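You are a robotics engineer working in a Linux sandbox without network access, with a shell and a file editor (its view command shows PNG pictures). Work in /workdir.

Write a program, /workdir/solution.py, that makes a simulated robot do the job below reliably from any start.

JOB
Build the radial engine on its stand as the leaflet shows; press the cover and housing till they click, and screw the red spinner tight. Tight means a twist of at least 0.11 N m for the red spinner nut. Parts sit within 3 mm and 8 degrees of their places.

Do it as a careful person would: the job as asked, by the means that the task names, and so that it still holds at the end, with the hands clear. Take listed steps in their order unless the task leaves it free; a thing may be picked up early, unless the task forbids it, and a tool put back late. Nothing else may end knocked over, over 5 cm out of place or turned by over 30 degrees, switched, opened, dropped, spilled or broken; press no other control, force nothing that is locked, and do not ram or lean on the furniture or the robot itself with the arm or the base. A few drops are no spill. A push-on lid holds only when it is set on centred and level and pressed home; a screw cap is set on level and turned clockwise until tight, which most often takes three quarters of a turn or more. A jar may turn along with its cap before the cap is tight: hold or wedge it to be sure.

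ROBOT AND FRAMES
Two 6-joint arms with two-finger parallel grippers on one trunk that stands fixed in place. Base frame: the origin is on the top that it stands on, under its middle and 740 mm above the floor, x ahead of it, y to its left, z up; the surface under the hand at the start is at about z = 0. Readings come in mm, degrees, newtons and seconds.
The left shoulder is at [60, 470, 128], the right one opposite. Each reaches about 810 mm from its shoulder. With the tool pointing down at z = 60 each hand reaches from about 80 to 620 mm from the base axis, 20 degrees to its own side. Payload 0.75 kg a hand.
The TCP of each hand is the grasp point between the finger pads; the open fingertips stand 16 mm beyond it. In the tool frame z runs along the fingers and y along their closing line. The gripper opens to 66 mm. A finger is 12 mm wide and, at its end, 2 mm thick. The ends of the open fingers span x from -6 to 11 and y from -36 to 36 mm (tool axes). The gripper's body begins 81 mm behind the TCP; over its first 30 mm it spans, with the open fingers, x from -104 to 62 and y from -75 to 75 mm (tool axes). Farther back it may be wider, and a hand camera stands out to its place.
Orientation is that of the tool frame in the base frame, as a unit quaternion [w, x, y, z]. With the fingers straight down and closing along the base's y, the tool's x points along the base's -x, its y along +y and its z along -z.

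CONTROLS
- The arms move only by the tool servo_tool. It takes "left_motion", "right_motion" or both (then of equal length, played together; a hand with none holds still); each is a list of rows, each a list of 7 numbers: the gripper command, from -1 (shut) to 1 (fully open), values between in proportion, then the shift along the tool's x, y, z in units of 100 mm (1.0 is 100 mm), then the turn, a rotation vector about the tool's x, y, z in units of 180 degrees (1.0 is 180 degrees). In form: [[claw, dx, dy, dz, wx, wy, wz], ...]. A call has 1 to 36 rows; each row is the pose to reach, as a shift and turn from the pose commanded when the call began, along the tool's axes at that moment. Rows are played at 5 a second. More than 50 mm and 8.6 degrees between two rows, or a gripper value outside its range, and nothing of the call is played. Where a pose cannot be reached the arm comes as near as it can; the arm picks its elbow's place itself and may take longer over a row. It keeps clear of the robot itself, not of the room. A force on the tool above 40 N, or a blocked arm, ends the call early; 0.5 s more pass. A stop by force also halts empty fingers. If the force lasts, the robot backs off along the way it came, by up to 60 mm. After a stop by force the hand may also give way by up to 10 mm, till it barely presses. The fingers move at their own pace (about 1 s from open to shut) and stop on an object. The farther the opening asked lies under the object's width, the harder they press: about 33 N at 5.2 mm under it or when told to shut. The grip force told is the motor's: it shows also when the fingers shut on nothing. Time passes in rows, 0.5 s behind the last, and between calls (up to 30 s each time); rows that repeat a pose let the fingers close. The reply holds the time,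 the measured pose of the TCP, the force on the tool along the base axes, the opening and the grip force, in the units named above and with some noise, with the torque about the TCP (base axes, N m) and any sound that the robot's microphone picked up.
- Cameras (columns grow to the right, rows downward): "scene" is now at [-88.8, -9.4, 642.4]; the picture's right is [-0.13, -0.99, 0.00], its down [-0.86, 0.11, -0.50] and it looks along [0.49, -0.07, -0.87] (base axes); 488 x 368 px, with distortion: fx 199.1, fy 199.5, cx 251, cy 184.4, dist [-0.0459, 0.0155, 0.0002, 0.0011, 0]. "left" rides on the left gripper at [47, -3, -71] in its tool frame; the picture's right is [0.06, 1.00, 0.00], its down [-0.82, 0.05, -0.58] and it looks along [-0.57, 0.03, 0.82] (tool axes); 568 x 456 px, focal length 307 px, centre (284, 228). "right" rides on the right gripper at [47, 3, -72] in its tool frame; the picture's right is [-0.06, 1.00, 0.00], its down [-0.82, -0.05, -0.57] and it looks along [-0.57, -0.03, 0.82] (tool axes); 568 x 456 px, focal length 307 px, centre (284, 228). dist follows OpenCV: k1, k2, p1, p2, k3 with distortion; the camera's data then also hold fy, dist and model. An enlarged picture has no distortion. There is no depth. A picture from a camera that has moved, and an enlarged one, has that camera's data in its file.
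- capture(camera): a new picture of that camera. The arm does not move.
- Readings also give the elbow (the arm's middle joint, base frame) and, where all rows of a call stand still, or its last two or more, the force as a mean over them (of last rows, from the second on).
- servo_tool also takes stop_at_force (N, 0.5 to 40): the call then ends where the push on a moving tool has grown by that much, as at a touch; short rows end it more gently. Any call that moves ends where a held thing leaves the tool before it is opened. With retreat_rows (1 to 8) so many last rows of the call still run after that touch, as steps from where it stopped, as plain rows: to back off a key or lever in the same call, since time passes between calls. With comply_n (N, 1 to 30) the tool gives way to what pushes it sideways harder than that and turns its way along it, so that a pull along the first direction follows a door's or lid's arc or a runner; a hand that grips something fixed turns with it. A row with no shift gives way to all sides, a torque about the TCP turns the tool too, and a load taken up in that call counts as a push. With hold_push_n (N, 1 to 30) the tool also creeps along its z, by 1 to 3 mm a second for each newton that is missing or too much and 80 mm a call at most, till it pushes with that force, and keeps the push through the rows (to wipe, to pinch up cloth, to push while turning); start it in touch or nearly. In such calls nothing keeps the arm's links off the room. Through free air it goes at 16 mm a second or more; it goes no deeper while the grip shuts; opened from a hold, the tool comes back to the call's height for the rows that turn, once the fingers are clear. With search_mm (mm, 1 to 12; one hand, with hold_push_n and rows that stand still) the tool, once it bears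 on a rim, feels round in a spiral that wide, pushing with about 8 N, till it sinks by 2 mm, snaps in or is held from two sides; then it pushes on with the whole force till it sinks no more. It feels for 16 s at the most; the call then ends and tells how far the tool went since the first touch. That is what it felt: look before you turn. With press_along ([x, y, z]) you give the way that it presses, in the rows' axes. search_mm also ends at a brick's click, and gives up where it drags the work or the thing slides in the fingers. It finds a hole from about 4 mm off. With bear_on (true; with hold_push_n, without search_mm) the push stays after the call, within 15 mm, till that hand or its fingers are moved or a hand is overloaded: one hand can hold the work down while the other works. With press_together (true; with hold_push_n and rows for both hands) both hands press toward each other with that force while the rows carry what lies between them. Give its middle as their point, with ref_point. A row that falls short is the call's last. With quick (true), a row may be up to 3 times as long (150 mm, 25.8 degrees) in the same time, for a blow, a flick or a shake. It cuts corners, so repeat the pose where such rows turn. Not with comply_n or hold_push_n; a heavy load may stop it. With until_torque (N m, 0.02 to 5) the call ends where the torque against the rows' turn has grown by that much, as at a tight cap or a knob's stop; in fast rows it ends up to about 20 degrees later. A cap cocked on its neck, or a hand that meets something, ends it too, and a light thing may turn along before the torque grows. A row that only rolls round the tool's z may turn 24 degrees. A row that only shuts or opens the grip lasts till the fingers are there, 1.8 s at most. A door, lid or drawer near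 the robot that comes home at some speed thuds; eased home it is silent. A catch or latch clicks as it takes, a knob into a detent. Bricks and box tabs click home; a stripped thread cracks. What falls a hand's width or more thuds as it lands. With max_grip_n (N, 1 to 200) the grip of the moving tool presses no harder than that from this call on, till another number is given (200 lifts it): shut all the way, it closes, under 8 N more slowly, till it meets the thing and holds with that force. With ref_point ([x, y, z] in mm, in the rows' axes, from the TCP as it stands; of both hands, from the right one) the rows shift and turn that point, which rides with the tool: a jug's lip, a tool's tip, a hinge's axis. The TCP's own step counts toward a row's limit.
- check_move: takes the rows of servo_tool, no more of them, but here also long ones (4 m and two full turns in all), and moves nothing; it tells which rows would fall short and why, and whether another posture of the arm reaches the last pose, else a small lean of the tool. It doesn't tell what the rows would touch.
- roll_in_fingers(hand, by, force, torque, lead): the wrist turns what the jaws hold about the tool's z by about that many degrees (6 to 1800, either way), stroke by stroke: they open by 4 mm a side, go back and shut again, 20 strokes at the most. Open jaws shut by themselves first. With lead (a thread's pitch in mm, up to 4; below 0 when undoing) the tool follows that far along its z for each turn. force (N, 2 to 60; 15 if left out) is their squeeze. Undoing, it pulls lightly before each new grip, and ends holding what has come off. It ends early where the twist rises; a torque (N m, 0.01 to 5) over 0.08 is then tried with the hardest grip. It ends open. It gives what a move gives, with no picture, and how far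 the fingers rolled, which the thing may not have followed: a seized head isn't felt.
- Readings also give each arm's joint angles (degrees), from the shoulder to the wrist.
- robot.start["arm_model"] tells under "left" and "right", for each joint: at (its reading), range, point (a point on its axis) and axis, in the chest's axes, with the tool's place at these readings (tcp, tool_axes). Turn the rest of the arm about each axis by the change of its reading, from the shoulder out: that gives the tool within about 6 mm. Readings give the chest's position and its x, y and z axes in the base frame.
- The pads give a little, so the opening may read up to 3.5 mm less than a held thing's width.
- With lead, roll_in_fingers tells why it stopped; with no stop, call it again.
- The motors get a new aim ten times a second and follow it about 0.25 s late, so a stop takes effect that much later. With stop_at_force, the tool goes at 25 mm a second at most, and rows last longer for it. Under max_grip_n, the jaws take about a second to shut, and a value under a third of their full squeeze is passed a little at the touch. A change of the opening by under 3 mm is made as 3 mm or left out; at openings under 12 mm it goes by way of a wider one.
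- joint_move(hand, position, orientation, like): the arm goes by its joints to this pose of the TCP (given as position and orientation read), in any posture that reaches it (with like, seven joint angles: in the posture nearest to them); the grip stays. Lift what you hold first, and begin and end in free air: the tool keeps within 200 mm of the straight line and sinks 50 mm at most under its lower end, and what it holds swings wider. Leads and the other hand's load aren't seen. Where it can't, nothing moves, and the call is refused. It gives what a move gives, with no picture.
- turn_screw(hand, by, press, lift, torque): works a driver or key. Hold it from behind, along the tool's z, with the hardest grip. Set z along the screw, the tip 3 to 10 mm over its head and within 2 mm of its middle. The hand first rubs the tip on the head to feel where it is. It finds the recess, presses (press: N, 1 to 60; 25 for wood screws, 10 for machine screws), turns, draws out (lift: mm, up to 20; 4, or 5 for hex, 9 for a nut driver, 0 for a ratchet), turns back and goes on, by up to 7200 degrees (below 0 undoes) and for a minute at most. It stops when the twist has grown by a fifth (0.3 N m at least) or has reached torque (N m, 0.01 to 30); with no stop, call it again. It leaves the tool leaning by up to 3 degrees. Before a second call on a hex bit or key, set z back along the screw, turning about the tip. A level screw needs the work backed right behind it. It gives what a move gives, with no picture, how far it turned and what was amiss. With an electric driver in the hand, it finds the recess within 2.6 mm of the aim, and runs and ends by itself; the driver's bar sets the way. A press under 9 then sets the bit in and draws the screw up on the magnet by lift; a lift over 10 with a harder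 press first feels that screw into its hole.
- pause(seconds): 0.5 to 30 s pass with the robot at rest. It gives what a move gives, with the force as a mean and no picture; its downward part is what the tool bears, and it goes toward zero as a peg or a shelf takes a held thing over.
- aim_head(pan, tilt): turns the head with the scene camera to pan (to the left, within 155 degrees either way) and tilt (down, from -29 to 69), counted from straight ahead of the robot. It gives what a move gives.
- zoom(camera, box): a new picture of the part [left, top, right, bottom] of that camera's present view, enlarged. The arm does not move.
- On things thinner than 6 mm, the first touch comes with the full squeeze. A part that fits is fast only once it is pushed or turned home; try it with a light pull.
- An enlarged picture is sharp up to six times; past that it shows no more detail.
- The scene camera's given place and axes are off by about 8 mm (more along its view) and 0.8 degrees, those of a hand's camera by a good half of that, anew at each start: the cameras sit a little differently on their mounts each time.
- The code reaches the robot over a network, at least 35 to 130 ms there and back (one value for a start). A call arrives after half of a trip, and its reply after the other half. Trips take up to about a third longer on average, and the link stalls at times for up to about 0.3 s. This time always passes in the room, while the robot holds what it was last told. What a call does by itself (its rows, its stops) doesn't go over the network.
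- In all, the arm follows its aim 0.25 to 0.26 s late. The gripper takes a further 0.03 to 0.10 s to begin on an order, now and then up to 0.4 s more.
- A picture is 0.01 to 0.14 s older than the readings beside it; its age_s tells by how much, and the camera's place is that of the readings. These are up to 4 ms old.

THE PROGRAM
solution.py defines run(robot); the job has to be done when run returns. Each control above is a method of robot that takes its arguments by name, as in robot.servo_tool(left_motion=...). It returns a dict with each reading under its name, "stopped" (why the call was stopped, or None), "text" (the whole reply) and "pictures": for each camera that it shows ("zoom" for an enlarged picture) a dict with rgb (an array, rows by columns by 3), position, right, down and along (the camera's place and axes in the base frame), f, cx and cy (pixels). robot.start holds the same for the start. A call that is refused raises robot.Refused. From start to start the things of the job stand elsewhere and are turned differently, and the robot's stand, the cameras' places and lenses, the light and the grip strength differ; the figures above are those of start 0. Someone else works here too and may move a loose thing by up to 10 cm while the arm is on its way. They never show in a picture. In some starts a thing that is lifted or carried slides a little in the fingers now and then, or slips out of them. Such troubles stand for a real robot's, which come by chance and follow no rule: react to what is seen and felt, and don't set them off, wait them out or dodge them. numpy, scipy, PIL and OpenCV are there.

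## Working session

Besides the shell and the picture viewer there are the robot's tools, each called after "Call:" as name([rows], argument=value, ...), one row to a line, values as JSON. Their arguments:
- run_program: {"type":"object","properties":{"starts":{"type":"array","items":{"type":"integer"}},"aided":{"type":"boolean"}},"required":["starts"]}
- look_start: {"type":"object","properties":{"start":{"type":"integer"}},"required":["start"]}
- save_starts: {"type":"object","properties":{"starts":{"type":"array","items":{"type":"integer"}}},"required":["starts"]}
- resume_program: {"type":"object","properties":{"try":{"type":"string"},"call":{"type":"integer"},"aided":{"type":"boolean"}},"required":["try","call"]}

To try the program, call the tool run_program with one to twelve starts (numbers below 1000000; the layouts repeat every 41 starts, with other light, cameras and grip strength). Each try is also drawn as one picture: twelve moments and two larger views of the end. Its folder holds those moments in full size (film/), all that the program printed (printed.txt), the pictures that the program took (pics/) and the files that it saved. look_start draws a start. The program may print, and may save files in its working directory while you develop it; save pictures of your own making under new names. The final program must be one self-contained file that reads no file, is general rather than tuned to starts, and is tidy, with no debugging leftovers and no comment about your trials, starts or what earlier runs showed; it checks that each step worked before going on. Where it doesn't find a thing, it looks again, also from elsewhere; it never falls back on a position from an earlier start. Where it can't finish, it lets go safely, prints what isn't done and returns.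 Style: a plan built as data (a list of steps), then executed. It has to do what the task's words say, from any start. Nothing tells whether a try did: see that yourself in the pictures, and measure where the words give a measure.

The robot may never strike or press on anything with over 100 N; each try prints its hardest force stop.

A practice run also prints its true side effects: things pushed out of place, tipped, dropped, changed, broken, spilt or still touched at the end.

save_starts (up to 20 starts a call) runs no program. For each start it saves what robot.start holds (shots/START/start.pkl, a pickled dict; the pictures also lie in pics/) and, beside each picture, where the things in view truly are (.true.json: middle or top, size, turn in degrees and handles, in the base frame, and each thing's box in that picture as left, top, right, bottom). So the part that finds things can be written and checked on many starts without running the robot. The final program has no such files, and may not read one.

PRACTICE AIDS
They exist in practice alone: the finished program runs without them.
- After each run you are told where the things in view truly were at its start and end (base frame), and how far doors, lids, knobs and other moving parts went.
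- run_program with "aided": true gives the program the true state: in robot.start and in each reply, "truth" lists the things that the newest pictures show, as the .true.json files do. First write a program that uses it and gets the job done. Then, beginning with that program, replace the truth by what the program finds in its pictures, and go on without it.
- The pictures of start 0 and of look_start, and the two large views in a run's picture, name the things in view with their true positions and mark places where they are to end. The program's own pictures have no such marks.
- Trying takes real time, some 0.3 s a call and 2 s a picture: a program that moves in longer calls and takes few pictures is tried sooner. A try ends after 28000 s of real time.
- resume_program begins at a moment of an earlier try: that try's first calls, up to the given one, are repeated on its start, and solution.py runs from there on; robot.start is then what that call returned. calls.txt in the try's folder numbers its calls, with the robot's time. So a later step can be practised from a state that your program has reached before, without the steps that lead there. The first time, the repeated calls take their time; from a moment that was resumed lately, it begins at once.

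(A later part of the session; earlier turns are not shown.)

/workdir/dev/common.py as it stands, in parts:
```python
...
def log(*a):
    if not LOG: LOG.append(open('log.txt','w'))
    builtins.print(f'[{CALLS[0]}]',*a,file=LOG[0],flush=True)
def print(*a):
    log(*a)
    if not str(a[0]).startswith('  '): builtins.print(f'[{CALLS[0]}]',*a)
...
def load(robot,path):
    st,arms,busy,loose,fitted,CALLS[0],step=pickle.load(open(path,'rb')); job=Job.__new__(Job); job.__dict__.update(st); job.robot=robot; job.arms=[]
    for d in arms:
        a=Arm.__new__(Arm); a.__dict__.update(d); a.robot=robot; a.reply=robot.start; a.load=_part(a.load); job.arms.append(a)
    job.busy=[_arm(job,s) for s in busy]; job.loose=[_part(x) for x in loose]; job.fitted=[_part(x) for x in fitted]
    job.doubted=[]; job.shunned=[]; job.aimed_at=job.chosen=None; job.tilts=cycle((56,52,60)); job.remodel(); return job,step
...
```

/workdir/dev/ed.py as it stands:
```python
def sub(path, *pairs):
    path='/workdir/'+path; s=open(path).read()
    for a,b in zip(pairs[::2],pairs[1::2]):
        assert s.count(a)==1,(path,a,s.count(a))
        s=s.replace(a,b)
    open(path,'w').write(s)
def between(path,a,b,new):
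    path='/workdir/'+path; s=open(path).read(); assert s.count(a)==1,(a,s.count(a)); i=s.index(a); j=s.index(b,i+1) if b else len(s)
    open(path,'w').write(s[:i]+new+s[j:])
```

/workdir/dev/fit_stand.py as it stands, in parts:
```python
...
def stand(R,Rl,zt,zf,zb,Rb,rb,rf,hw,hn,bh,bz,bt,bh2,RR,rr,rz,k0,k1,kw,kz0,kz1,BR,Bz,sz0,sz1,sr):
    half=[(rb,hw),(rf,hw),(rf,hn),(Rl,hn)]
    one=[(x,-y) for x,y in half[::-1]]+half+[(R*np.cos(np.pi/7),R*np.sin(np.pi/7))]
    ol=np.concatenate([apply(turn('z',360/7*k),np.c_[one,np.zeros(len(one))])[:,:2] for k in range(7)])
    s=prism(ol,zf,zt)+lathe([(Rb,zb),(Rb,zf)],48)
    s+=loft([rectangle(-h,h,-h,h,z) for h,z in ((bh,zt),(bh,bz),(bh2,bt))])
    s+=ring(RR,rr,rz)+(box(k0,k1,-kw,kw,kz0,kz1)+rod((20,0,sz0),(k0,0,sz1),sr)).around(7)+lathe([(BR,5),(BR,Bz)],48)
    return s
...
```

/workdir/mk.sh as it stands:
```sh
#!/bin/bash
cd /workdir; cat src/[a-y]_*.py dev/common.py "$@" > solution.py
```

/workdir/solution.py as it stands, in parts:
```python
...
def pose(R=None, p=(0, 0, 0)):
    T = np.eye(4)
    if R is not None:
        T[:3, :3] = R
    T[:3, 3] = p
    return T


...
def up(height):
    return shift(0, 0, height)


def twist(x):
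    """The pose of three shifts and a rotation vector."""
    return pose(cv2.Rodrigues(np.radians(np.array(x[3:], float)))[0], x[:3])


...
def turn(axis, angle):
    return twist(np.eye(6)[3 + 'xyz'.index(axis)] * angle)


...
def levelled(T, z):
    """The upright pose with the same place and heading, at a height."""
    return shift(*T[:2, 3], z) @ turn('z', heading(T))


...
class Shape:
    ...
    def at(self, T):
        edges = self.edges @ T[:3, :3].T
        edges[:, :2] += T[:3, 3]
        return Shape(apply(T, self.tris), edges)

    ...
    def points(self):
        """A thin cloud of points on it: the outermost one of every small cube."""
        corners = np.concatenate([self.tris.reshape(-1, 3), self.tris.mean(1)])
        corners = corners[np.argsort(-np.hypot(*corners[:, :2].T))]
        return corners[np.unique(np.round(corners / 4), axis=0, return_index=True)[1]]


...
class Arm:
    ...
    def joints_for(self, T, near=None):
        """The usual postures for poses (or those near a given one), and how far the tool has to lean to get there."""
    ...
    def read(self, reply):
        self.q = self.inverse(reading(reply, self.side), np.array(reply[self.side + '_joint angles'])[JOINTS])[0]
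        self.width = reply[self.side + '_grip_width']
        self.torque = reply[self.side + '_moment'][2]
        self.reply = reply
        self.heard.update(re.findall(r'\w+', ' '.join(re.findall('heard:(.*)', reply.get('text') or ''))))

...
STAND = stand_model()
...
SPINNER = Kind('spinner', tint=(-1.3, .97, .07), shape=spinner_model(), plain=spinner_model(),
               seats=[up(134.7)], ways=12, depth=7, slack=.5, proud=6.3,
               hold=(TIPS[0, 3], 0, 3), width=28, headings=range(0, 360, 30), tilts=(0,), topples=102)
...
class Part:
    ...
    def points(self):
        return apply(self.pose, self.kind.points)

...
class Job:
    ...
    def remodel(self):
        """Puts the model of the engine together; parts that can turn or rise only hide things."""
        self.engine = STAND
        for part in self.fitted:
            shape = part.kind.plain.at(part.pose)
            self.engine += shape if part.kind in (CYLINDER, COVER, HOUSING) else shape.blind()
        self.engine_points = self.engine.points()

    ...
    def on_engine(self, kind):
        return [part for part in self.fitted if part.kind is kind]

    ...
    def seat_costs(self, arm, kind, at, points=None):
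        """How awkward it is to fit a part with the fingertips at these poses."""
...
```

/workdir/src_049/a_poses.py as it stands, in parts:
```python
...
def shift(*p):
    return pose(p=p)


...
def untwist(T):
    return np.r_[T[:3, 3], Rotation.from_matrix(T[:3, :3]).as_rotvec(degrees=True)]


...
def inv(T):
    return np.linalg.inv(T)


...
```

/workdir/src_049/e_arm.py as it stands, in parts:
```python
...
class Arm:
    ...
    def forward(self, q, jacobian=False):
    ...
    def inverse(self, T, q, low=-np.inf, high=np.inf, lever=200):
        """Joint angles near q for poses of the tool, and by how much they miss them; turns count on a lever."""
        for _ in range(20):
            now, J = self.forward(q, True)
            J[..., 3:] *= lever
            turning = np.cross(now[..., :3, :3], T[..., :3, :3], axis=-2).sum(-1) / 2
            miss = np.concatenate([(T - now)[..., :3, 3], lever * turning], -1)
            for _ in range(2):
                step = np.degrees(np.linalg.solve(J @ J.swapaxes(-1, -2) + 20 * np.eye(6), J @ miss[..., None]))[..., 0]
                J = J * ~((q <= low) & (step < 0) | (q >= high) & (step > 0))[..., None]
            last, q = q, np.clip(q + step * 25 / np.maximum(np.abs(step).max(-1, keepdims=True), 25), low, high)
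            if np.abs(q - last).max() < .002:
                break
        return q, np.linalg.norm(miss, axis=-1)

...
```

```bash
cd /workdir && cp final_050.py solution.py; cat runs/051_start20/log.txt; ls runs/051_start20/*.pkl; cat > dev/reach2.py <<'EOF'
import glob,pickle,sys,os,re
src=''.join(open(f).read() for f in sorted(glob.glob('src/[a-y]_*.py')))+open('dev/common.py').read()
import builtins
exec(src)
class R: start={}
ref=[f for f in glob.glob('runs/049_start291/s_*.pkl') if pickle.load(open(f,'rb'))[-1]=='screw the spinner tight'][0]
full,_=load(R,ref)
job,_=load(R,sorted(glob.glob('runs/051_start20/s_*.pkl'),key=lambda f:int(re.findall(r's_(\d+)',f)[0]))[-1])
job.fitted=full.fitted; job.remodel()
l=[x for x in open('runs/051_start20/log.txt') if "calibrated ('left'" in x][0]
v=[np.array(x.split(),float) for x in re.findall(r'\[([-\d\. ]{10,})\]',l)]
job.arms[0].bias,job.arms[0].base=v[0],v[1]; job.busy=[job.arms[0]]
part=job.on_engine(SPINNER)[0]
S=job.stand
for d in [(0,0,0,0,0,0),(2,-2,1,.5,.5,0),(-2,2,-1,-.5,-.5,0)]:
  for h in (0,10,20):
    job.stand=S@twist(d); part.pose=up(134.7)@turn('z',h)
    grasps=part.pose@up(4)@SPINNER.grasps
    others = sum((p.kind.plain.at(p.pose) for p in job.fitted if p is not part), STAND).points()
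    costs=np.array([job.seat_costs(arm, part.kind, job.stand @ grasps, others) for arm in job.arms])
    a,g=np.unravel_index((costs - [[arm in job.busy] for arm in job.arms]).argmin(), costs.shape)
    arm,grasp,top=job.arms[a],grasps[g],job.engine_points[:,2].max()
    T=levelled(job.stand, top + 30 - grasp[2, 3]) @ grasp
    q,miss=arm.joints_for(T); q2,m2=arm.joints_for(job.stand@grasp)
    allq,allm=arm.joints_for(levelled(job.stand, top + 30 - grasp[2, 3]) @ grasps)
    builtins.print(a,g,costs[a,g].round(1),miss.round(1),q.round(0),'|',m2.round(1),q2.round(0),'\n   ',allm[::3].round(0),allq[::3,5].round(0),'\n   ',costs[:,::3].round(0))
EOF
OMP_NUM_THREADS=1 python3 dev/reach2.py
```

```text
[0] STEP find the stand and the parts t 0.0 real 0
[14]    found all stand [370.47  30.97   0.     0.     0.     0.27]
[14] STEP calibrate the right arm t 10.4 real 11
[19]       calibrate stand 0.77
[21]       calibrate stand 0.79
[23]       calibrate stand 0.76
[25]       calibrate stand 0.70
[27]       calibrate stand 0.76
[29]       calibrate stand 0.82
[29]    calibrated ('right',) [ 0.11 -0.1   0.73 -0.19 -0.77 -2.86] [ 1.96 15.79  3.  ] [-0.2   0.01 -0.05 -0.04  0.42 -0.04]
[29] STEP calibrate the left arm t 36.5 real 30
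[36]       calibrate stand 0.75
[38]       calibrate stand 0.75
[40]       calibrate stand 0.77
[42]       calibrate stand 0.68
[44]       calibrate stand 0.75
[46]       calibrate stand 0.79
[46]    calibrated ('left',) [-0.26  0.02 -0.38  1.15 -3.95 -2.1 ] [-13.27  18.43   0.89] [-0.12 -0.05 -0.11  0.1   0.41  0.04]
[46] end t 64.2 real 49
runs/051_start20/s_0.pkl
runs/051_start20/s_14.pkl
runs/051_start20/s_29.pkl
0 27 14.0 89.2 [ 55.  48.  20.  -2. 123. 147.] | 0.3 [ 55.  52.  20.  -1. 112. 147.] 
    [89. 89. 89. 89. 89. 89. 89. 89. 89. 89. 89. 89.] [-123.  -93.  -63.  -33.   -3.   27.   57.   87.  117.  147.  172. -153.] 
    [[ 14.  14.  14.  14.  14.  14.  14.  14.  14.  14.  58.  14.]
 [ 43.  43. 132.  43.  43.  43.  43.  43.  43.  43.  43.  43.]]
0 27 14.0 89.3 [ 55.  48.  20.  -2. 123. 157.] | 0.3 [ 55.  52.  20.  -1. 112. 157.] 
    [89. 89. 89. 89. 89. 89. 89. 89. 89. 89. 89. 89.] [-113.  -83.  -53.  -23.    7.   37.   67.   97.  127.  157. -172. -143.] 
    [[14. 14. 14. 14. 14. 14. 14. 14. 14. 14. 31. 14.]
 [43. 43. 55. 43. 43. 43. 43. 43. 43. 43. 43. 43.]]
0 24 14.0 89.2 [ 55.  48.  20.  -2. 123. 137.] | 0.3 [ 55.  52.  20.  -1. 112. 137.] 
    [89. 89. 89. 89. 89. 89. 89. 89. 89. 89. 89. 89.] [-103.  -73.  -43.  -13.   17.   47.   77.  107.  137.  167. -163. -133.] 
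    [[14. 14. 14. 14. 14. 14. 14. 14. 14. 20. 15. 14.]
 [43. 54. 43. 43. 43. 43. 43. 43. 43. 43. 43. 43.]]
0 27 36.0 94.7 [ 55.  48.  20.  -2. 123. 147.] | 2.5 [ 55.  52.  20.  -1. 110. 147.] 
    [95. 95. 95. 95. 95. 95. 95. 95. 95. 95. 95. 95.] [-123.  -93.  -63.  -33.   -3.   27.   57.   87.  117.  147.  172. -153.] 
    [[ 36.  36.  36.  36.  36.  36.  36.  36.  36.  36.  80.  36.]
 [ 51.  51. 131.  50.  50.  50.  50.  50.  51.  51.  51.  51.]]
0 27 36.0 94.8 [ 55.  48.  20.  -2. 123. 157.] | 2.5 [ 55.  52.  20.  -1. 110. 157.] 
    [95. 95. 95. 95. 94. 95. 95. 95. 95. 95. 95. 95.] [-113.  -83.  -53.  -23.    7.   37.   67.   97.  127.  157. -172. -143.] 
    [[36. 36. 36. 36. 36. 36. 36. 36. 36. 36. 53. 36.]
 [51. 51. 61. 50. 50. 50. 50. 50. 51. 51. 51. 51.]]
0 24 36.0 94.7 [ 55.  48.  20.  -2. 123. 137.] | 2.5 [ 55.  52.  20.  -1. 110. 137.] 
    [95. 95. 95. 95. 94. 95. 95. 95. 95. 95. 95. 95.] [-103.  -73.  -43.  -13.   17.   47.   77.  107.  137.  167. -163. -133.] 
    [[36. 36. 36. 36. 36. 36. 36. 36. 36. 42. 38. 36.]
 [51. 63. 50. 50. 50. 50. 50. 50. 51. 51. 51. 51.]]
0 33 17.6 83.8 [  55.   47.   20.   -2.  123. -153.] | 0.0 [  55.   47.   30.   -1.  106. -153.] 
    [84. 84. 84. 84. 84. 84. 84. 84. 84. 84. 84. 84.] [-123.  -93.  -63.  -33.   -3.   27.   57.   87.  117.  147.  172. -153.] 
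    [[ 18.  18.  18.  18.  18.  18.  18.  18.  18.  18.  63.  18.]
 [ 58.  58. 156.  58.  58.  58.  58.  58.  58.  58.  58.  58.]]
0 27 17.6 83.8 [ 55.  47.  20.  -1. 123. 157.] | 0.0 [ 55.  47.  30.  -1. 106. 157.] 
    [84. 84. 84. 84. 83. 84. 84. 84. 84. 84. 84. 84.] [-113.  -83.  -53.  -23.    7.   37.   67.   97.  127.  157. -172. -143.] 
    [[18. 18. 18. 18. 18. 18. 18. 18. 18. 18. 34. 18.]
 [58. 58. 70. 58. 58. 58. 58. 58. 58. 58. 58. 58.]]
0 24 17.6 83.7 [ 55.  47.  20.  -1. 123. 137.] | 0.0 [ 55.  47.  30.  -1. 106. 137.] 
    [84. 84. 84. 84. 83. 84. 84. 84. 84. 84. 84. 84.] [-103.  -73.  -43.  -13.   17.   47.   77.  107.  137.  167. -163. -133.] 
    [[18. 18. 18. 18. 18. 18. 18. 18. 18. 24. 19. 18.]
 [58. 68. 58. 58. 58. 58. 58. 58. 58. 58. 58. 58.]]
```

```bash
cd /workdir && python3 - <<'EOF'
exec(open('/workdir/dev/ed.py').read())
sub('src/e_arm.py','''            for _ in range(2):
                step = np.degrees(np.linalg.solve(J @ J.swapaxes(-1, -2) + 20 * np.eye(6), J @ miss[..., None]))[..., 0]
                J = J * ~((q <= low) & (step < 0) | (q >= high) & (step > 0))[..., None]
''','''            for share in (.99, 0, 0):    # joints that press on their limits are held, the worst one first
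                step = np.degrees(np.linalg.solve(J @ J.swapaxes(-1, -2) + 20 * np.eye(6), J @ miss[..., None]))[..., 0]
                outward = np.maximum((q >= high) * step - (q <= low) * step, 0)
                J = J * (outward <= share * outward.max(-1, keepdims=True))[..., None]
''')
EOF
OMP_NUM_THREADS=1 python3 dev/reach2.py | head -12
cat > dev/ik_test.py <<'EOF'
import glob,pickle,sys,os,re,time,builtins
import numpy as np
def env(d):
    g={'__name__':'m'+d}; import types; m=types.ModuleType('m'+d); sys.modules['m'+d]=m
    exec(''.join(open(f).read() for f in sorted(glob.glob(d+'/[a-y]_*.py')))+open('dev/common.py').read(),m.__dict__); return m
old,new=env('src_049'),env('src')
class R: start={}
ref=[f for f in glob.glob('runs/049_start291/s_*.pkl') if pickle.load(open(f,'rb'))[-1]=='screw the spinner tight'][0]
rng=np.random.default_rng(0); m=new
res=[]
for trial in range(12):
    bias=rng.normal(size=6)*[1,.5,.5,2.5,2.5,2.5]; base=rng.normal(size=3)*[10,10,1]
    side=trial%2
    Ts=np.array([m.shift(rng.uniform(100,560),(1-2*side)*rng.uniform(-150,500),rng.uniform(5,260))@m.turn('z',rng.uniform(0,360))@m.turn('y',rng.choice([0,0,10,18,26,-10,-18,-26]))@m.DOWN for _ in range(1500)])
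    out=[]
    for e in (old,new):
        arm=e.load(R,ref)[0].arms[side]; arm.bias,arm.base=bias,base
        t=time.time(); out.append((*arm.joints_for(Ts),time.time()-t))
    (q0,m0,t0),(q1,m1,t1)=out
    # reference for those that are judged out of reach
    bad=np.where(m1>14)[0][:40]; wrong=0
    low=np.maximum(arm.low+3,[-180,-180,20,-180,12,-180]); high=arm.high-3
    for k in bad:
        T=m.shift(*-base)@Ts[k]@m.inv(m.TIPS)
        f=lambda q: m.untwist(m.inv(T)@arm.forward(q+bias))*[1,1,1,.5236,.5236,.5236]
        r=m.least_squares(f,np.clip(q1[k],low+.01,high-.01),bounds=(low,high)); mm=2*np.linalg.norm(r.fun)
        if mm<12: wrong+=1; builtins.print('    still wrong',Ts[k][:3,3].round(),m1[k].round(1),mm.round(1),q1[k].round(),r.x.round())
    same=(m0<14)
    builtins.print(trial,'t',round(t0,2),round(t1,2),'ok',(m0<14).sum(),(m1<14).sum(),'worse',((m1>m0+.5)&(m0<14)).sum(),'better',((m1<m0-.5)&(m1<14)).sum(),'q change',(np.abs(q0-q1)[same].max(1)>.5).sum(),'wrong',wrong,'of',len(bad))
EOF
OMP_NUM_THREADS=1 python3 dev/ik_test.py
```

```text
0 27 14.0 7.5 [ 55.  47.  20.  -1. 110. 147.] | 0.3 [ 55.  52.  20.  -1. 112. 147.] 
    [8. 8. 8. 8. 8. 8. 8. 8. 8. 8. 9. 8.] [-123.  -93.  -63.  -33.   -3.   27.   57.   87.  117.  147.  172. -153.] 
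    [[ 14.  14.  14.  14.  14.  14.  14.  14.  14.  14.  58.  14.]
 [ 43.  43. 132.  43.  43.  43.  43.  43.  43.  43.  43.  43.]]
0 27 14.0 7.5 [ 55.  47.  20.  -1. 110. 157.] | 0.3 [ 55.  52.  20.  -1. 112. 157.] 
    [8. 8. 8. 8. 8. 8. 8. 8. 8. 8. 8. 8.] [-113.  -83.  -53.  -23.    7.   37.   67.   97.  127.  157. -172. -143.] 
    [[14. 14. 14. 14. 14. 14. 14. 14. 14. 14. 31. 14.]
 [43. 43. 55. 43. 43. 43. 43. 43. 43. 43. 43. 43.]]
0 24 14.0 7.5 [ 55.  47.  20.  -1. 110. 137.] | 0.3 [ 55.  52.  20.  -1. 112. 137.] 
    [8. 8. 8. 8. 8. 8. 8. 8. 8. 8. 8. 8.] [-103.  -73.  -43.  -13.   17.   47.   77.  107.  137.  167. -163. -133.] 
    [[14. 14. 14. 14. 14. 14. 14. 14. 14. 20. 15. 14.]
 [43. 54. 43. 43. 43. 43. 43. 43. 43. 43. 43. 43.]]
0 t 0.17 0.19 ok 1218 1239 worse 0 better 24 q change 5 wrong 0 of 40
1 t 0.19 0.2 ok 1232 1254 worse 0 better 30 q change 7 wrong 0 of 40
    still wrong [473. 155.  88.] 16.6 6.5 [  31.   58.   20.   13.  123. -150.] [  30.   57.   24.   14.  123. -150.]
2 t 0.17 0.21 ok 1256 1281 worse 0 better 29 q change 4 wrong 1 of 40
3 t 0.19 0.23 ok 1247 1261 worse 0 better 19 q change 5 wrong 0 of 40
4 t 0.18 0.2 ok 1273 1294 worse 0 better 23 q change 2 wrong 0 of 40
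5 t 0.19 0.22 ok 1226 1257 worse 0 better 36 q change 5 wrong 0 of 40
6 t 0.19 0.24 ok 1240 1264 worse 0 better 30 q change 5 wrong 0 of 40
7 t 0.17 0.2 ok 1240 1267 worse 0 better 29 q change 3 wrong 0 of 40
8 t 0.17 0.21 ok 1212 1223 worse 0 better 14 q change 3 wrong 0 of 40
9 t 0.2 0.19 ok 1277 1294 worse 0 better 20 q change 3 wrong 0 of 40
10 t 0.19 0.23 ok 1231 1248 worse 0 better 21 q change 4 wrong 0 of 40
11 t 0.19 0.21 ok 1227 1255 worse 0 better 31 q change 3 wrong 0 of 40
```

```bash
cd /workdir && awk 'length>120' src/*.py; ./mk.sh dev/x_yaw.py; cat dev/x_yaw.py
```

```text
def _yaws(robot):
    t=robot.capture(camera='left').get('truth') or []
    d={x['name'].split()[-1]:(x['yaw'],x['centre'][2]) for x in t if any(w in x['name'] for w in('spinner','housing','propeller','cover'))}
    rel=(d['nut'][0]-d['housing'][0])%360 if 'nut' in d and 'housing' in d else None
    log('      YAWS',d,'nut-housing',rel)
_roll=Arm.roll
def roll(arm,angle,pace,**k):
    r=_roll(arm,angle,pace,**k)
    if angle>0: _yaws(arm.robot)
    return r
Arm.roll=roll
trace(Job,'see_propeller',lambda j,a,r: _yaws(j.robot))
```

Call:
run_program(starts=[20,61,102,62,63,64,65,66,67,69,70,72], aided=true)

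```text
start 20: the program ran to its end; ended at 1108 s after 816 calls; force stops 0; side effects: none; picture: runs/052_start20/film.png
truly, at the start (base frame, mm): finned cylinder middle [465.0, 457.0, 16.0], turned 156.0 degrees; finned cylinder middle [420.0, 302.0, 18.0], turned 86.0 degrees; finned cylinder middle [481.0, 193.0, 18.0], turned -68.0 degrees; finned cylinder middle [425.0, 373.0, 18.0], turned 65.0 degrees; finned cylinder middle [308.0, 452.0, 16.0], turned -24.0 degrees; finned cylinder middle [398.0, 208.0, 18.0], turned 20.0 degrees; finned cylinder middle [216.0, 254.0, 18.0], turned -137.0 degrees; planet gear middle [494.0, -41.0, 12.0], turned -101.0 degrees; planet gear middle [328.0, -385.0, 12.0], turned 141.0 degrees; planet gear middle [365.0, -298.0, 12.0], turned 103.0 degrees; planet gear middle [484.0, -394.0, 12.0], turned 8.0 degrees; wooden propeller middle [104.0, -193.0, 7.0], turned -80.0 degrees; crankcase cover middle [435.0, -194.0, 18.0], turned -157.0 degrees; blue gear housing middle [445.0, -320.0, 37.0], turned -90.0 degrees; red spinner nut middle [304.0, 270.0, 21.0], turned -118.0 degrees; engine stand middle [372.0, 15.0, 40.0], turned -90.0 degrees
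truly, at the end (base frame, mm): finned cylinder middle [316.0, -12.0, 58.0], turned -154.0 degrees; finned cylinder middle [358.0, -45.0, 58.0], turned -103.0 degrees; finned cylinder middle [434.0, 15.0, 58.0], turned 0.0 degrees; finned cylinder middle [358.0, 76.0, 58.0], turned 102.0 degrees; finned cylinder middle [316.0, 43.0, 58.0], turned 154.0 degrees; finned cylinder middle [410.0, -33.0, 58.0], turned -52.0 degrees; finned cylinder middle [411.0, 63.0, 58.0], turned 51.0 degrees; wooden propeller middle [372.0, 15.0, 127.0], turned 88.0 degrees; crankcase cover middle [372.0, 15.0, 80.0], turned -92.0 degrees; blue gear housing middle [372.0, 15.0, 110.0], turned -25.0 degrees; red spinner nut middle [372.0, 15.0, 150.0], turned 63.0 degrees; grass pack middle [241.0, -655.0, 12.0], turned -91.0 degrees; putty pack middle [309.0, -655.0, 14.0], turned -90.0 degrees; pigment set middle [171.0, -668.0, 17.0], turned -92.0 degrees; red tray middle [300.0, 665.0, 14.0], turned -90.0 degrees; address label middle [330.0, -810.0, 75.0], turned -90.0 degrees
[429] Trouble: the gear is not in the fingers.
[429] failed: fit gear 3
[781] The spinner took 0.30 N m.
[816] The engine is built.
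[816] end t 1107.6 real 2105

start 61: the program ran to its end; ended at 1285 s after 1012 calls; force stops 0; side effects: none; picture: runs/052_start61/film.png
truly, at the start (base frame, mm): finned cylinder middle [465.0, 457.0, 16.0], turned 156.0 degrees; finned cylinder middle [420.0, 302.0, 18.0], turned 86.0 degrees; finned cylinder middle [481.0, 193.0, 18.0], turned -68.0 degrees; finned cylinder middle [425.0, 373.0, 18.0], turned 65.0 degrees; finned cylinder middle [308.0, 452.0, 16.0], turned -24.0 degrees; finned cylinder middle [398.0, 208.0, 18.0], turned 20.0 degrees; finned cylinder middle [216.0, 254.0, 18.0], turned -137.0 degrees; planet gear middle [494.0, -41.0, 12.0], turned -101.0 degrees; planet gear middle [328.0, -385.0, 12.0], turned 141.0 degrees; planet gear middle [365.0, -298.0, 12.0], turned 103.0 degrees; planet gear middle [484.0, -394.0, 12.0], turned 8.0 degrees; wooden propeller middle [104.0, -193.0, 7.0], turned -80.0 degrees; crankcase cover middle [435.0, -194.0, 18.0], turned -157.0 degrees; blue gear housing middle [445.0, -320.0, 37.0], turned -90.0 degrees; red spinner nut middle [304.0, 270.0, 21.0], turned -118.0 degrees; engine stand middle [372.0, 15.0, 40.0], turned -90.0 degrees
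truly, at the end (base frame, mm): finned cylinder middle [357.0, -43.0, 58.0], turned -105.0 degrees; finned cylinder middle [410.0, -34.0, 58.0], turned -54.0 degrees; finned cylinder middle [435.0, 14.0, 58.0], turned -2.0 degrees; finned cylinder middle [362.0, 77.0, 58.0], turned 100.0 degrees; finned cylinder middle [319.0, 46.0, 58.0], turned 152.0 degrees; finned cylinder middle [317.0, -8.0, 58.0], turned -157.0 degrees; finned cylinder middle [414.0, 64.0, 58.0], turned 49.0 degrees; wooden propeller middle [374.0, 17.0, 127.0], turned 89.0 degrees; crankcase cover middle [373.0, 16.0, 80.0], turned -95.0 degrees; blue gear housing middle [374.0, 16.0, 110.0], turned -63.0 degrees; red spinner nut middle [374.0, 16.0, 150.0], turned 65.0 degrees; grass pack middle [241.0, -655.0, 12.0], turned -91.0 degrees; putty pack middle [309.0, -655.0, 14.0], turned -90.0 degrees; pigment set middle [171.0, -668.0, 17.0], turned -92.0 degrees; red tray middle [300.0, 665.0, 14.0], turned -90.0 degrees; wheel set middle [100.0, -668.0, 15.0], turned -90.0 degrees
[218] Trouble: the cylinder has turned in the fingers.
[218] failed: fit cylinder 4
[230] put down cylinder [230.28 114.19   5.     0.     0.    60.54]
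[914] Trouble: a catch has come open.
[914] failed: screw the spinner tight
[975] The spinner took 0.30 N m.
[1012] The engine is built.
[1012] end t 1285.1 real 2411

start 102: the program ran to its end; ended at 1212 s after 922 calls; force stops 0; side effects: none; picture: runs/052_start102/film.png
truly, at the start (base frame, mm): finned cylinder middle [465.0, 457.0, 16.0], turned 156.0 degrees; finned cylinder middle [420.0, 302.0, 18.0], turned 86.0 degrees; finned cylinder middle [481.0, 193.0, 18.0], turned -68.0 degrees; finned cylinder middle [425.0, 373.0, 18.0], turned 65.0 degrees; finned cylinder middle [308.0, 452.0, 16.0], turned -24.0 degrees; finned cylinder middle [398.0, 208.0, 18.0], turned 20.0 degrees; finned cylinder middle [216.0, 254.0, 18.0], turned -137.0 degrees; planet gear middle [494.0, -41.0, 12.0], turned -101.0 degrees; planet gear middle [328.0, -385.0, 12.0], turned 141.0 degrees; planet gear middle [365.0, -298.0, 12.0], turned 103.0 degrees; wooden propeller middle [104.0, -193.0, 7.0], turned -80.0 degrees; crankcase cover middle [435.0, -194.0, 18.0], turned -157.0 degrees; blue gear housing middle [445.0, -320.0, 37.0], turned -90.0 degrees; red spinner nut middle [304.0, 270.0, 21.0], turned -118.0 degrees; engine stand middle [372.0, 15.0, 40.0], turned -90.0 degrees; cream work board middle [355.0, 15.0, 3.0], turned -90.0 degrees
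truly, at the end (base frame, mm): finned cylinder middle [314.0, -3.0, 58.0], turned -160.0 degrees; finned cylinder middle [406.0, -33.0, 58.0], turned -57.0 degrees; finned cylinder middle [434.0, 13.0, 58.0], turned -5.0 degrees; finned cylinder middle [415.0, 63.0, 58.0], turned 45.0 degrees; finned cylinder middle [319.0, 51.0, 58.0], turned 149.0 degrees; finned cylinder middle [352.0, -40.0, 58.0], turned -109.0 degrees; finned cylinder middle [364.0, 80.0, 58.0], turned 97.0 degrees; wooden propeller middle [373.0, 19.0, 127.0], turned -98.0 degrees; crankcase cover middle [372.0, 19.0, 80.0], turned -98.0 degrees; blue gear housing middle [372.0, 19.0, 110.0], turned -173.0 degrees; red spinner nut middle [372.0, 19.0, 150.0], turned -31.0 degrees; grass pack middle [241.0, -655.0, 12.0], turned -91.0 degrees; putty pack middle [309.0, -655.0, 14.0], turned -90.0 degrees; pigment set middle [171.0, -668.0, 17.0], turned -92.0 degrees; red tray middle [300.0, 665.0, 14.0], turned -90.0 degrees; address label middle [330.0, -810.0, 75.0], turned -90.0 degrees
[819] Trouble: a catch has come open.
[819] failed: screw the spinner tight
[887] The spinner took 0.16 N m.
[922] The engine is built.
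[922] end t 1212.0 real 2442

start 62: the program ran to its end; ended at 979 s after 790 calls; force stops 0; side effects: none; picture: runs/052_start62/film.png
truly, at the start (base frame, mm): finned cylinder middle [442.0, 252.0, 18.0], turned -36.0 degrees; finned cylinder middle [515.0, 285.0, 18.0], turned -121.0 degrees; finned cylinder middle [468.0, 139.0, 18.0], turned 10.0 degrees; finned cylinder middle [313.0, 194.0, 18.0], turned 54.0 degrees; finned cylinder middle [406.0, 327.0, 18.0], turned -78.0 degrees; finned cylinder middle [374.0, 154.0, 18.0], turned -112.0 degrees; finned cylinder middle [301.0, 441.0, 18.0], turned -15.0 degrees; planet gear middle [510.0, -64.0, 12.0], turned -103.0 degrees; planet gear middle [532.0, -267.0, 7.0], turned -144.0 degrees; planet gear middle [319.0, -376.0, 12.0], turned 104.0 degrees; planet gear middle [411.0, -287.0, 12.0], turned -54.0 degrees; wooden propeller middle [213.0, -332.0, 12.0], turned -86.0 degrees; crankcase cover middle [445.0, -175.0, 18.0], turned -33.0 degrees; blue gear housing middle [437.0, -376.0, 37.0], turned -154.0 degrees; red spinner nut middle [197.0, 194.0, 21.0], turned 89.0 degrees; engine stand middle [372.0, 15.0, 40.0], turned -90.0 degrees
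truly, at the end (base frame, mm): finned cylinder middle [410.0, -34.0, 58.0], turned -52.0 degrees; finned cylinder middle [359.0, 76.0, 58.0], turned 102.0 degrees; finned cylinder middle [434.0, 15.0, 58.0], turned 0.0 degrees; finned cylinder middle [358.0, -45.0, 58.0], turned -103.0 degrees; finned cylinder middle [316.0, -12.0, 58.0], turned -154.0 degrees; finned cylinder middle [317.0, 42.0, 58.0], turned 154.0 degrees; finned cylinder middle [411.0, 63.0, 58.0], turned 51.0 degrees; wooden propeller middle [371.0, 15.0, 127.0], turned -94.0 degrees; crankcase cover middle [372.0, 15.0, 80.0], turned 88.0 degrees; blue gear housing middle [372.0, 15.0, 110.0], turned 180.0 degrees; red spinner nut middle [372.0, 15.0, 150.0], turned -110.0 degrees; putty pack middle [309.0, -655.0, 14.0], turned -90.0 degrees; grass pack middle [241.0, -655.0, 12.0], turned -91.0 degrees; red tray middle [300.0, 665.0, 14.0], turned -90.0 degrees; pigment set middle [171.0, -668.0, 17.0], turned -92.0 degrees; address label middle [330.0, -810.0, 75.0], turned -90.0 degrees
[757] The spinner took 0.13 N m.
[790] The engine is built.
[790] end t 979.1 real 1981

start 63: the program ran to its end; ended at 1024 s after 819 calls; force stops 0; side effects: none; picture: runs/052_start63/film.png
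truly, at the start (base frame, mm): finned cylinder middle [515.0, 395.0, 17.0], turned 2.0 degrees; finned cylinder middle [452.0, 264.0, 18.0], turned -45.0 degrees; finned cylinder middle [478.0, 189.0, 18.0], turned 179.0 degrees; finned cylinder middle [388.0, 449.0, 17.0], turned -87.0 degrees; finned cylinder middle [310.0, 329.0, 18.0], turned -40.0 degrees; finned cylinder middle [346.0, 184.0, 18.0], turned -150.0 degrees; finned cylinder middle [187.0, 116.0, 17.0], turned 164.0 degrees; planet gear middle [358.0, -119.0, 12.0], turned 37.0 degrees; planet gear middle [315.0, -180.0, 12.0], turned -60.0 degrees; planet gear middle [364.0, -407.0, 12.0], turned -80.0 degrees; wooden propeller middle [180.0, -218.0, 11.0], turned -155.0 degrees; crankcase cover middle [445.0, -190.0, 18.0], turned -90.0 degrees; blue gear housing middle [430.0, -303.0, 37.0], turned -87.0 degrees; red spinner nut middle [236.0, 377.0, 21.0], turned -135.0 degrees; engine stand middle [372.0, 15.0, 40.0], turned -90.0 degrees; cream work board middle [355.0, 15.0, 3.0], turned -90.0 degrees
truly, at the end (base frame, mm): finned cylinder middle [406.0, 66.0, 58.0], turned 52.0 degrees; finned cylinder middle [311.0, 44.0, 58.0], turned 155.0 degrees; finned cylinder middle [312.0, -10.0, 58.0], turned -154.0 degrees; finned cylinder middle [429.0, 17.0, 58.0], turned 0.0 degrees; finned cylinder middle [353.0, 78.0, 58.0], turned 103.0 degrees; finned cylinder middle [354.0, -43.0, 58.0], turned -103.0 degrees; finned cylinder middle [406.0, -31.0, 58.0], turned -51.0 degrees; wooden propeller middle [367.0, 17.0, 127.0], turned -92.0 degrees; crankcase cover middle [367.0, 18.0, 80.0], turned -2.0 degrees; blue gear housing middle [367.0, 18.0, 110.0], turned -31.0 degrees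; red spinner nut middle [367.0, 18.0, 150.0], turned 32.0 degrees; grass pack middle [241.0, -655.0, 12.0], turned -91.0 degrees; pigment set middle [171.0, -668.0, 17.0], turned -92.0 degrees; putty pack middle [309.0, -655.0, 14.0], turned -90.0 degrees; red tray middle [300.0, 665.0, 14.0], turned -90.0 degrees; address label middle [330.0, -810.0, 75.0], turned -90.0 degrees
[784] The spinner took 0.14 N m.
[819] The engine is built.
[819] end t 1023.8 real 2079

start 64: the program ran to its end; ended at 1068 s after 869 calls; force stops 0; side effects: none; picture: runs/052_start64/film.png
truly, at the start (base frame, mm): finned cylinder middle [357.0, 457.0, 16.0], turned -82.0 degrees; finned cylinder middle [490.0, 269.0, 18.0], turned -33.0 degrees; finned cylinder middle [470.0, 200.0, 18.0], turned 152.0 degrees; finned cylinder middle [332.0, 353.0, 18.0], turned 59.0 degrees; finned cylinder middle [531.0, 445.0, 16.0], turned -102.0 degrees; finned cylinder middle [359.0, 132.0, 18.0], turned -5.0 degrees; finned cylinder middle [182.0, 205.0, 16.0], turned 180.0 degrees; planet gear middle [502.0, -61.0, 12.0], turned -77.0 degrees; planet gear middle [463.0, -412.0, 12.0], turned -111.0 degrees; planet gear middle [368.0, -260.0, 12.0], turned 106.0 degrees; planet gear middle [416.0, -407.0, 12.0], turned 52.0 degrees; wooden propeller middle [215.0, -268.0, 12.0], turned 145.0 degrees; crankcase cover middle [448.0, -156.0, 18.0], turned 79.0 degrees; blue gear housing middle [516.0, -333.0, 37.0], turned -161.0 degrees; red spinner nut middle [235.0, 390.0, 21.0], turned 87.0 degrees; engine stand middle [372.0, 15.0, 40.0], turned -90.0 degrees
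truly, at the end (base frame, mm): finned cylinder middle [316.0, -16.0, 58.0], turned -157.0 degrees; finned cylinder middle [435.0, 7.0, 58.0], turned -1.0 degrees; finned cylinder middle [413.0, 56.0, 58.0], turned 50.0 degrees; finned cylinder middle [318.0, 37.0, 58.0], turned 152.0 degrees; finned cylinder middle [410.0, -41.0, 58.0], turned -53.0 degrees; finned cylinder middle [357.0, -51.0, 58.0], turned -105.0 degrees; finned cylinder middle [361.0, 70.0, 58.0], turned 100.0 degrees; wooden propeller middle [372.0, 8.0, 127.0], turned 85.0 degrees; crankcase cover middle [373.0, 9.0, 80.0], turned 176.0 degrees; blue gear housing middle [373.0, 9.0, 110.0], turned -175.0 degrees; red spinner nut middle [373.0, 9.0, 150.0], turned -129.0 degrees; putty pack middle [309.0, -655.0, 14.0], turned -90.0 degrees; grass pack middle [241.0, -655.0, 12.0], turned -91.0 degrees; red tray middle [300.0, 665.0, 14.0], turned -90.0 degrees; pigment set middle [171.0, -668.0, 17.0], turned -92.0 degrees; address label middle [330.0, -810.0, 75.0], turned -90.0 degrees
[836] The spinner took 0.14 N m.
[869] The engine is built.
[869] end t 1068.5 real 2171

start 65: the program ran to its end; ended at 1047 s after 787 calls; force stops 0; side effects: none; picture: runs/052_start65/film.png
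truly, at the start (base frame, mm): finned cylinder middle [349.0, 441.0, 18.0], turned 24.0 degrees; finned cylinder middle [520.0, 262.0, 17.0], turned 169.0 degrees; finned cylinder middle [452.0, 167.0, 18.0], turned 157.0 degrees; finned cylinder middle [426.0, 460.0, 16.0], turned -91.0 degrees; finned cylinder middle [421.0, 316.0, 18.0], turned -64.0 degrees; finned cylinder middle [341.0, 157.0, 18.0], turned 103.0 degrees; finned cylinder middle [218.0, 414.0, 18.0], turned -175.0 degrees; planet gear middle [498.0, 52.0, 12.0], turned -38.0 degrees; planet gear middle [360.0, -334.0, 12.0], turned -30.0 degrees; planet gear middle [462.0, -386.0, 12.0], turned -168.0 degrees; planet gear middle [503.0, -384.0, 12.0], turned -74.0 degrees; wooden propeller middle [173.0, -73.0, 9.0], turned -47.0 degrees; crankcase cover middle [429.0, -182.0, 18.0], turned 171.0 degrees; blue gear housing middle [445.0, -320.0, 37.0], turned -90.0 degrees; red spinner nut middle [240.0, 343.0, 21.0], turned -178.0 degrees; putty pack middle [309.0, -655.0, 14.0], turned -90.0 degrees
truly, at the end (base frame, mm): finned cylinder middle [358.0, 76.0, 58.0], turned 103.0 degrees; finned cylinder middle [410.0, 64.0, 58.0], turned 51.0 degrees; finned cylinder middle [316.0, -11.0, 58.0], turned -155.0 degrees; finned cylinder middle [358.0, -45.0, 58.0], turned -103.0 degrees; finned cylinder middle [410.0, -33.0, 58.0], turned -51.0 degrees; finned cylinder middle [316.0, 43.0, 58.0], turned 153.0 degrees; finned cylinder middle [434.0, 15.0, 58.0], turned -1.0 degrees; wooden propeller middle [372.0, 15.0, 127.0], turned 88.0 degrees; crankcase cover middle [371.0, 16.0, 80.0], turned -92.0 degrees; blue gear housing middle [371.0, 16.0, 110.0], turned -157.0 degrees;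 red spinner nut middle [371.0, 16.0, 150.0], turned -84.0 degrees; grass pack middle [241.0, -655.0, 12.0], turned -91.0 degrees; putty pack middle [309.0, -655.0, 14.0], turned -90.0 degrees; red tray middle [300.0, 665.0, 14.0], turned -90.0 degrees; pigment set middle [171.0, -668.0, 17.0], turned -92.0 degrees; address label middle [330.0, -810.0, 75.0], turned -90.0 degrees
[754] The spinner took 0.17 N m.
[787] The engine is built.
[787] end t 1047.3 real 2112

start 66: the program ran to its end; ended at 1147 s after 847 calls; force stops 0; side effects: none; picture: runs/052_start66/film.png
truly, at the start (base frame, mm): finned cylinder middle [441.0, 454.0, 16.0], turned 59.0 degrees; finned cylinder middle [360.0, 245.0, 18.0], turned 118.0 degrees; finned cylinder middle [438.0, 150.0, 18.0], turned 3.0 degrees; finned cylinder middle [425.0, 328.0, 18.0], turned 114.0 degrees; finned cylinder middle [321.0, 439.0, 18.0], turned 2.0 degrees; finned cylinder middle [323.0, 147.0, 18.0], turned -71.0 degrees; finned cylinder middle [232.0, 136.0, 18.0], turned -125.0 degrees; planet gear middle [332.0, -101.0, 12.0], turned 5.0 degrees; planet gear middle [348.0, -428.0, 7.0], turned -77.0 degrees; planet gear middle [330.0, -369.0, 12.0], turned -143.0 degrees; planet gear middle [416.0, -406.0, 12.0], turned -22.0 degrees; wooden propeller middle [215.0, -284.0, 12.0], turned -15.0 degrees; crankcase cover middle [446.0, -145.0, 18.0], turned -73.0 degrees; blue gear housing middle [498.0, -332.0, 37.0], turned 55.0 degrees; red spinner nut middle [191.0, 222.0, 21.0], turned -48.0 degrees; engine stand middle [372.0, 15.0, 40.0], turned -90.0 degrees
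truly, at the end (base frame, mm): finned cylinder middle [358.0, -45.0, 58.0], turned -103.0 degrees; finned cylinder middle [358.0, 76.0, 58.0], turned 103.0 degrees; finned cylinder middle [411.0, 64.0, 58.0], turned 51.0 degrees; finned cylinder middle [411.0, -33.0, 58.0], turned -51.0 degrees; finned cylinder middle [316.0, 43.0, 58.0], turned 154.0 degrees; finned cylinder middle [316.0, -11.0, 58.0], turned -155.0 degrees; finned cylinder middle [434.0, 16.0, 58.0], turned 0.0 degrees; wooden propeller middle [371.0, 15.0, 127.0], turned -91.0 degrees; crankcase cover middle [372.0, 16.0, 80.0], turned 88.0 degrees; blue gear housing middle [372.0, 16.0, 110.0], turned -50.0 degrees; red spinner nut middle [372.0, 16.0, 150.0], turned 88.0 degrees; grass pack middle [241.0, -655.0, 12.0], turned -91.0 degrees; putty pack middle [309.0, -655.0, 14.0], turned -90.0 degrees; red tray middle [300.0, 665.0, 14.0], turned -90.0 degrees; pigment set middle [171.0, -668.0, 17.0], turned -92.0 degrees; address label middle [330.0, -810.0, 75.0], turned -90.0 degrees
[331] Trouble: the cover is not where it was.
[331] failed: set the cover on
[812] The spinner took 0.18 N m.
[847] The engine is built.
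[847] end t 1146.8 real 2236

start 67: the program ran to its end; ended at 1040 s after 805 calls; force stops 0; side effects: none; picture: runs/052_start67/film.png
truly, at the start (base frame, mm): finned cylinder middle [414.0, 354.0, 18.0], turned 99.0 degrees; finned cylinder middle [493.0, 351.0, 18.0], turned -71.0 degrees; finned cylinder middle [448.0, 182.0, 18.0], turned -11.0 degrees; finned cylinder middle [510.0, 430.0, 18.0], turned -39.0 degrees; finned cylinder middle [345.0, 437.0, 17.0], turned 85.0 degrees; finned cylinder middle [330.0, 209.0, 18.0], turned -88.0 degrees; finned cylinder middle [220.0, 223.0, 18.0], turned 104.0 degrees; planet gear middle [373.0, -121.0, 12.0], turned -160.0 degrees; planet gear middle [359.0, -376.0, 12.0], turned 91.0 degrees; planet gear middle [358.0, -420.0, 10.0], turned 101.0 degrees; planet gear middle [355.0, -308.0, 12.0], turned -102.0 degrees; wooden propeller middle [170.0, -94.0, 8.0], turned 78.0 degrees; crankcase cover middle [458.0, -194.0, 18.0], turned 114.0 degrees; blue gear housing middle [428.0, -390.0, 37.0], turned 13.0 degrees; red spinner nut middle [278.0, 345.0, 21.0], turned -68.0 degrees; engine stand middle [372.0, 15.0, 40.0], turned -90.0 degrees
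truly, at the end (base frame, mm): finned cylinder middle [358.0, -44.0, 58.0], turned -102.0 degrees; finned cylinder middle [357.0, 77.0, 58.0], turned 103.0 degrees; finned cylinder middle [411.0, -32.0, 58.0], turned -51.0 degrees; finned cylinder middle [410.0, 65.0, 58.0], turned 52.0 degrees; finned cylinder middle [316.0, -11.0, 58.0], turned -154.0 degrees; finned cylinder middle [316.0, 43.0, 58.0], turned 155.0 degrees; finned cylinder middle [434.0, 17.0, 58.0], turned 0.0 degrees; wooden propeller middle [371.0, 16.0, 127.0], turned 87.0 degrees; crankcase cover middle [371.0, 17.0, 80.0], turned -92.0 degrees; blue gear housing middle [371.0, 17.0, 110.0], turned -2.0 degrees; red spinner nut middle [371.0, 17.0, 150.0], turned 119.0 degrees; grass pack middle [241.0, -655.0, 12.0], turned -91.0 degrees; putty pack middle [309.0, -655.0, 14.0], turned -90.0 degrees; red tray middle [300.0, 665.0, 14.0], turned -90.0 degrees; pigment set middle [171.0, -668.0, 17.0], turned -92.0 degrees; address label middle [330.0, -810.0, 75.0], turned -90.0 degrees
[784] The spinner took 0.30 N m.
[805] The engine is built.
[805] end t 1040.2 real 2053

start 69: the program ran to its end; ended at 964 s after 773 calls; force stops 0; side effects: none; picture: runs/052_start69/film.png
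truly, at the start (base frame, mm): finned cylinder middle [432.0, 286.0, 18.0], turned 180.0 degrees; finned cylinder middle [455.0, 458.0, 16.0], turned -95.0 degrees; finned cylinder middle [392.0, 131.0, 18.0], turned 5.0 degrees; finned cylinder middle [344.0, 338.0, 18.0], turned -173.0 degrees; finned cylinder middle [427.0, 340.0, 18.0], turned -152.0 degrees; finned cylinder middle [401.0, 189.0, 18.0], turned 75.0 degrees; finned cylinder middle [294.0, 157.0, 18.0], turned 132.0 degrees; planet gear middle [361.0, -96.0, 12.0], turned 178.0 degrees; planet gear middle [402.0, -267.0, 12.0], turned -175.0 degrees; planet gear middle [533.0, -355.0, 7.0], turned 152.0 degrees; planet gear middle [330.0, -391.0, 12.0], turned 139.0 degrees; wooden propeller middle [112.0, 17.0, 7.0], turned 103.0 degrees; crankcase cover middle [445.0, -190.0, 18.0], turned -90.0 degrees; blue gear housing middle [416.0, -410.0, 37.0], turned -58.0 degrees; red spinner nut middle [179.0, 212.0, 18.0], turned -16.0 degrees; engine stand middle [372.0, 15.0, 40.0], turned -90.0 degrees
truly, at the end (base frame, mm): finned cylinder middle [315.0, 42.0, 58.0], turned 154.0 degrees; finned cylinder middle [410.0, 64.0, 58.0], turned 51.0 degrees; finned cylinder middle [410.0, -33.0, 58.0], turned -51.0 degrees; finned cylinder middle [315.0, -12.0, 58.0], turned -154.0 degrees; finned cylinder middle [356.0, 76.0, 58.0], turned 104.0 degrees; finned cylinder middle [433.0, 16.0, 58.0], turned 0.0 degrees; finned cylinder middle [357.0, -45.0, 58.0], turned -103.0 degrees; wooden propeller middle [370.0, 15.0, 127.0], turned 89.0 degrees; crankcase cover middle [371.0, 15.0, 80.0], turned -2.0 degrees; blue gear housing middle [371.0, 15.0, 110.0], turned -113.0 degrees; red spinner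 nut middle [371.0, 15.0, 150.0], turned 172.0 degrees; putty pack middle [309.0, -655.0, 14.0], turned -90.0 degrees; grass pack middle [241.0, -655.0, 12.0], turned -91.0 degrees; red tray middle [300.0, 665.0, 14.0], turned -90.0 degrees; pigment set middle [171.0, -668.0, 17.0], turned -92.0 degrees; address label middle [330.0, -810.0, 75.0], turned -90.0 degrees
[740] The spinner took 0.14 N m.
[773] The engine is built.
[773] end t 963.8 real 1934

start 70: the program ran to its end; ended at 1073 s after 764 calls; force stops 0; side effects: none; picture: runs/052_start70/film.png
truly, at the start (base frame, mm): finned cylinder middle [372.0, 402.0, 18.0], turned 91.0 degrees; finned cylinder middle [433.0, 283.0, 18.0], turned -33.0 degrees; finned cylinder middle [444.0, 182.0, 18.0], turned -139.0 degrees; finned cylinder middle [528.0, 279.0, 16.0], turned -69.0 degrees; finned cylinder middle [365.0, 322.0, 18.0], turned 71.0 degrees; finned cylinder middle [328.0, 191.0, 18.0], turned 172.0 degrees; finned cylinder middle [222.0, 328.0, 18.0], turned 18.0 degrees; planet gear middle [350.0, -165.0, 12.0], turned -90.0 degrees; planet gear middle [374.0, -389.0, 12.0], turned 143.0 degrees; planet gear middle [420.0, -404.0, 12.0], turned -155.0 degrees; wooden propeller middle [248.0, -195.0, 12.0], turned 117.0 degrees; crankcase cover middle [445.0, -190.0, 18.0], turned -90.0 degrees; blue gear housing middle [437.0, -301.0, 37.0], turned -6.0 degrees; red spinner nut middle [271.0, 278.0, 21.0], turned -105.0 degrees; engine stand middle [372.0, 15.0, 40.0], turned -90.0 degrees; cream work board middle [355.0, 15.0, 3.0], turned -90.0 degrees
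truly, at the end (base frame, mm): finned cylinder middle [411.0, -33.0, 58.0], turned -52.0 degrees; finned cylinder middle [359.0, 76.0, 58.0], turned 102.0 degrees; finned cylinder middle [317.0, 43.0, 58.0], turned 153.0 degrees; finned cylinder middle [358.0, -44.0, 58.0], turned -103.0 degrees; finned cylinder middle [411.0, 64.0, 58.0], turned 51.0 degrees; finned cylinder middle [434.0, 15.0, 58.0], turned -1.0 degrees; finned cylinder middle [317.0, -11.0, 58.0], turned -154.0 degrees; wooden propeller middle [372.0, 15.0, 127.0], turned 88.0 degrees; crankcase cover middle [372.0, 16.0, 80.0], turned -2.0 degrees; blue gear housing middle [372.0, 16.0, 110.0], turned -6.0 degrees; red spinner nut middle [372.0, 16.0, 150.0], turned 57.0 degrees; grass pack middle [241.0, -655.0, 12.0], turned -91.0 degrees; putty pack middle [309.0, -655.0, 14.0], turned -90.0 degrees; pigment set middle [171.0, -668.0, 17.0], turned -92.0 degrees; red tray middle [300.0, 665.0, 14.0], turned -90.0 degrees; address label middle [330.0, -810.0, 75.0], turned -90.0 degrees
[745] The spinner took 0.30 N m.
[764] The engine is built.
[764] end t 1073.3 real 2073

start 72: the program ran to its end; ended at 1021 s after 790 calls; force stops 0; side effects: none; picture: runs/052_start72/film.png
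truly, at the start (base frame, mm): finned cylinder middle [365.0, 294.0, 18.0], turned 71.0 degrees; finned cylinder middle [500.0, 380.0, 18.0], turned 5.0 degrees; finned cylinder middle [477.0, 164.0, 18.0], turned 158.0 degrees; finned cylinder middle [359.0, 351.0, 18.0], turned 7.0 degrees; finned cylinder middle [519.0, 309.0, 17.0], turned -132.0 degrees; finned cylinder middle [400.0, 184.0, 18.0], turned 110.0 degrees; finned cylinder middle [279.0, 451.0, 17.0], turned 96.0 degrees; planet gear middle [392.0, -157.0, 12.0], turned 169.0 degrees; planet gear middle [358.0, -402.0, 12.0], turned 91.0 degrees; planet gear middle [395.0, -324.0, 12.0], turned -176.0 degrees; planet gear middle [449.0, -413.0, 12.0], turned -63.0 degrees; wooden propeller middle [229.0, -215.0, 12.0], turned 61.0 degrees; crankcase cover middle [465.0, -171.0, 18.0], turned 93.0 degrees; blue gear housing middle [513.0, -328.0, 37.0], turned 127.0 degrees; red spinner nut middle [196.0, 314.0, 21.0], turned -133.0 degrees; engine stand middle [372.0, 15.0, 40.0], turned -90.0 degrees
truly, at the end (base frame, mm): finned cylinder middle [411.0, -33.0, 58.0], turned -52.0 degrees; finned cylinder middle [359.0, 77.0, 58.0], turned 102.0 degrees; finned cylinder middle [316.0, -11.0, 58.0], turned -155.0 degrees; finned cylinder middle [358.0, -44.0, 58.0], turned -103.0 degrees; finned cylinder middle [317.0, 43.0, 58.0], turned 154.0 degrees; finned cylinder middle [411.0, 64.0, 58.0], turned 51.0 degrees; wooden propeller middle [372.0, 16.0, 127.0], turned 89.0 degrees; crankcase cover middle [372.0, 16.0, 80.0], turned 178.0 degrees; blue gear housing middle [372.0, 16.0, 110.0], turned 110.0 degrees; red spinner nut middle [372.0, 16.0, 150.0], turned 10.0 degrees; putty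 pack middle [309.0, -655.0, 14.0], turned -90.0 degrees; grass pack middle [241.0, -655.0, 12.0], turned -91.0 degrees; red tray middle [300.0, 665.0, 14.0], turned -90.0 degrees; pigment set middle [171.0, -668.0, 17.0], turned -92.0 degrees; address label middle [330.0, -810.0, 75.0], turned -90.0 degrees; wheel set middle [100.0, -668.0, 15.0], turned -90.0 degrees
[360] Trouble: the right arm stopped on its way.
[360] failed: fit gear 1
[769] The spinner took 0.30 N m.
[790] The engine is built.
[790] end t 1020.5 real 2064
```

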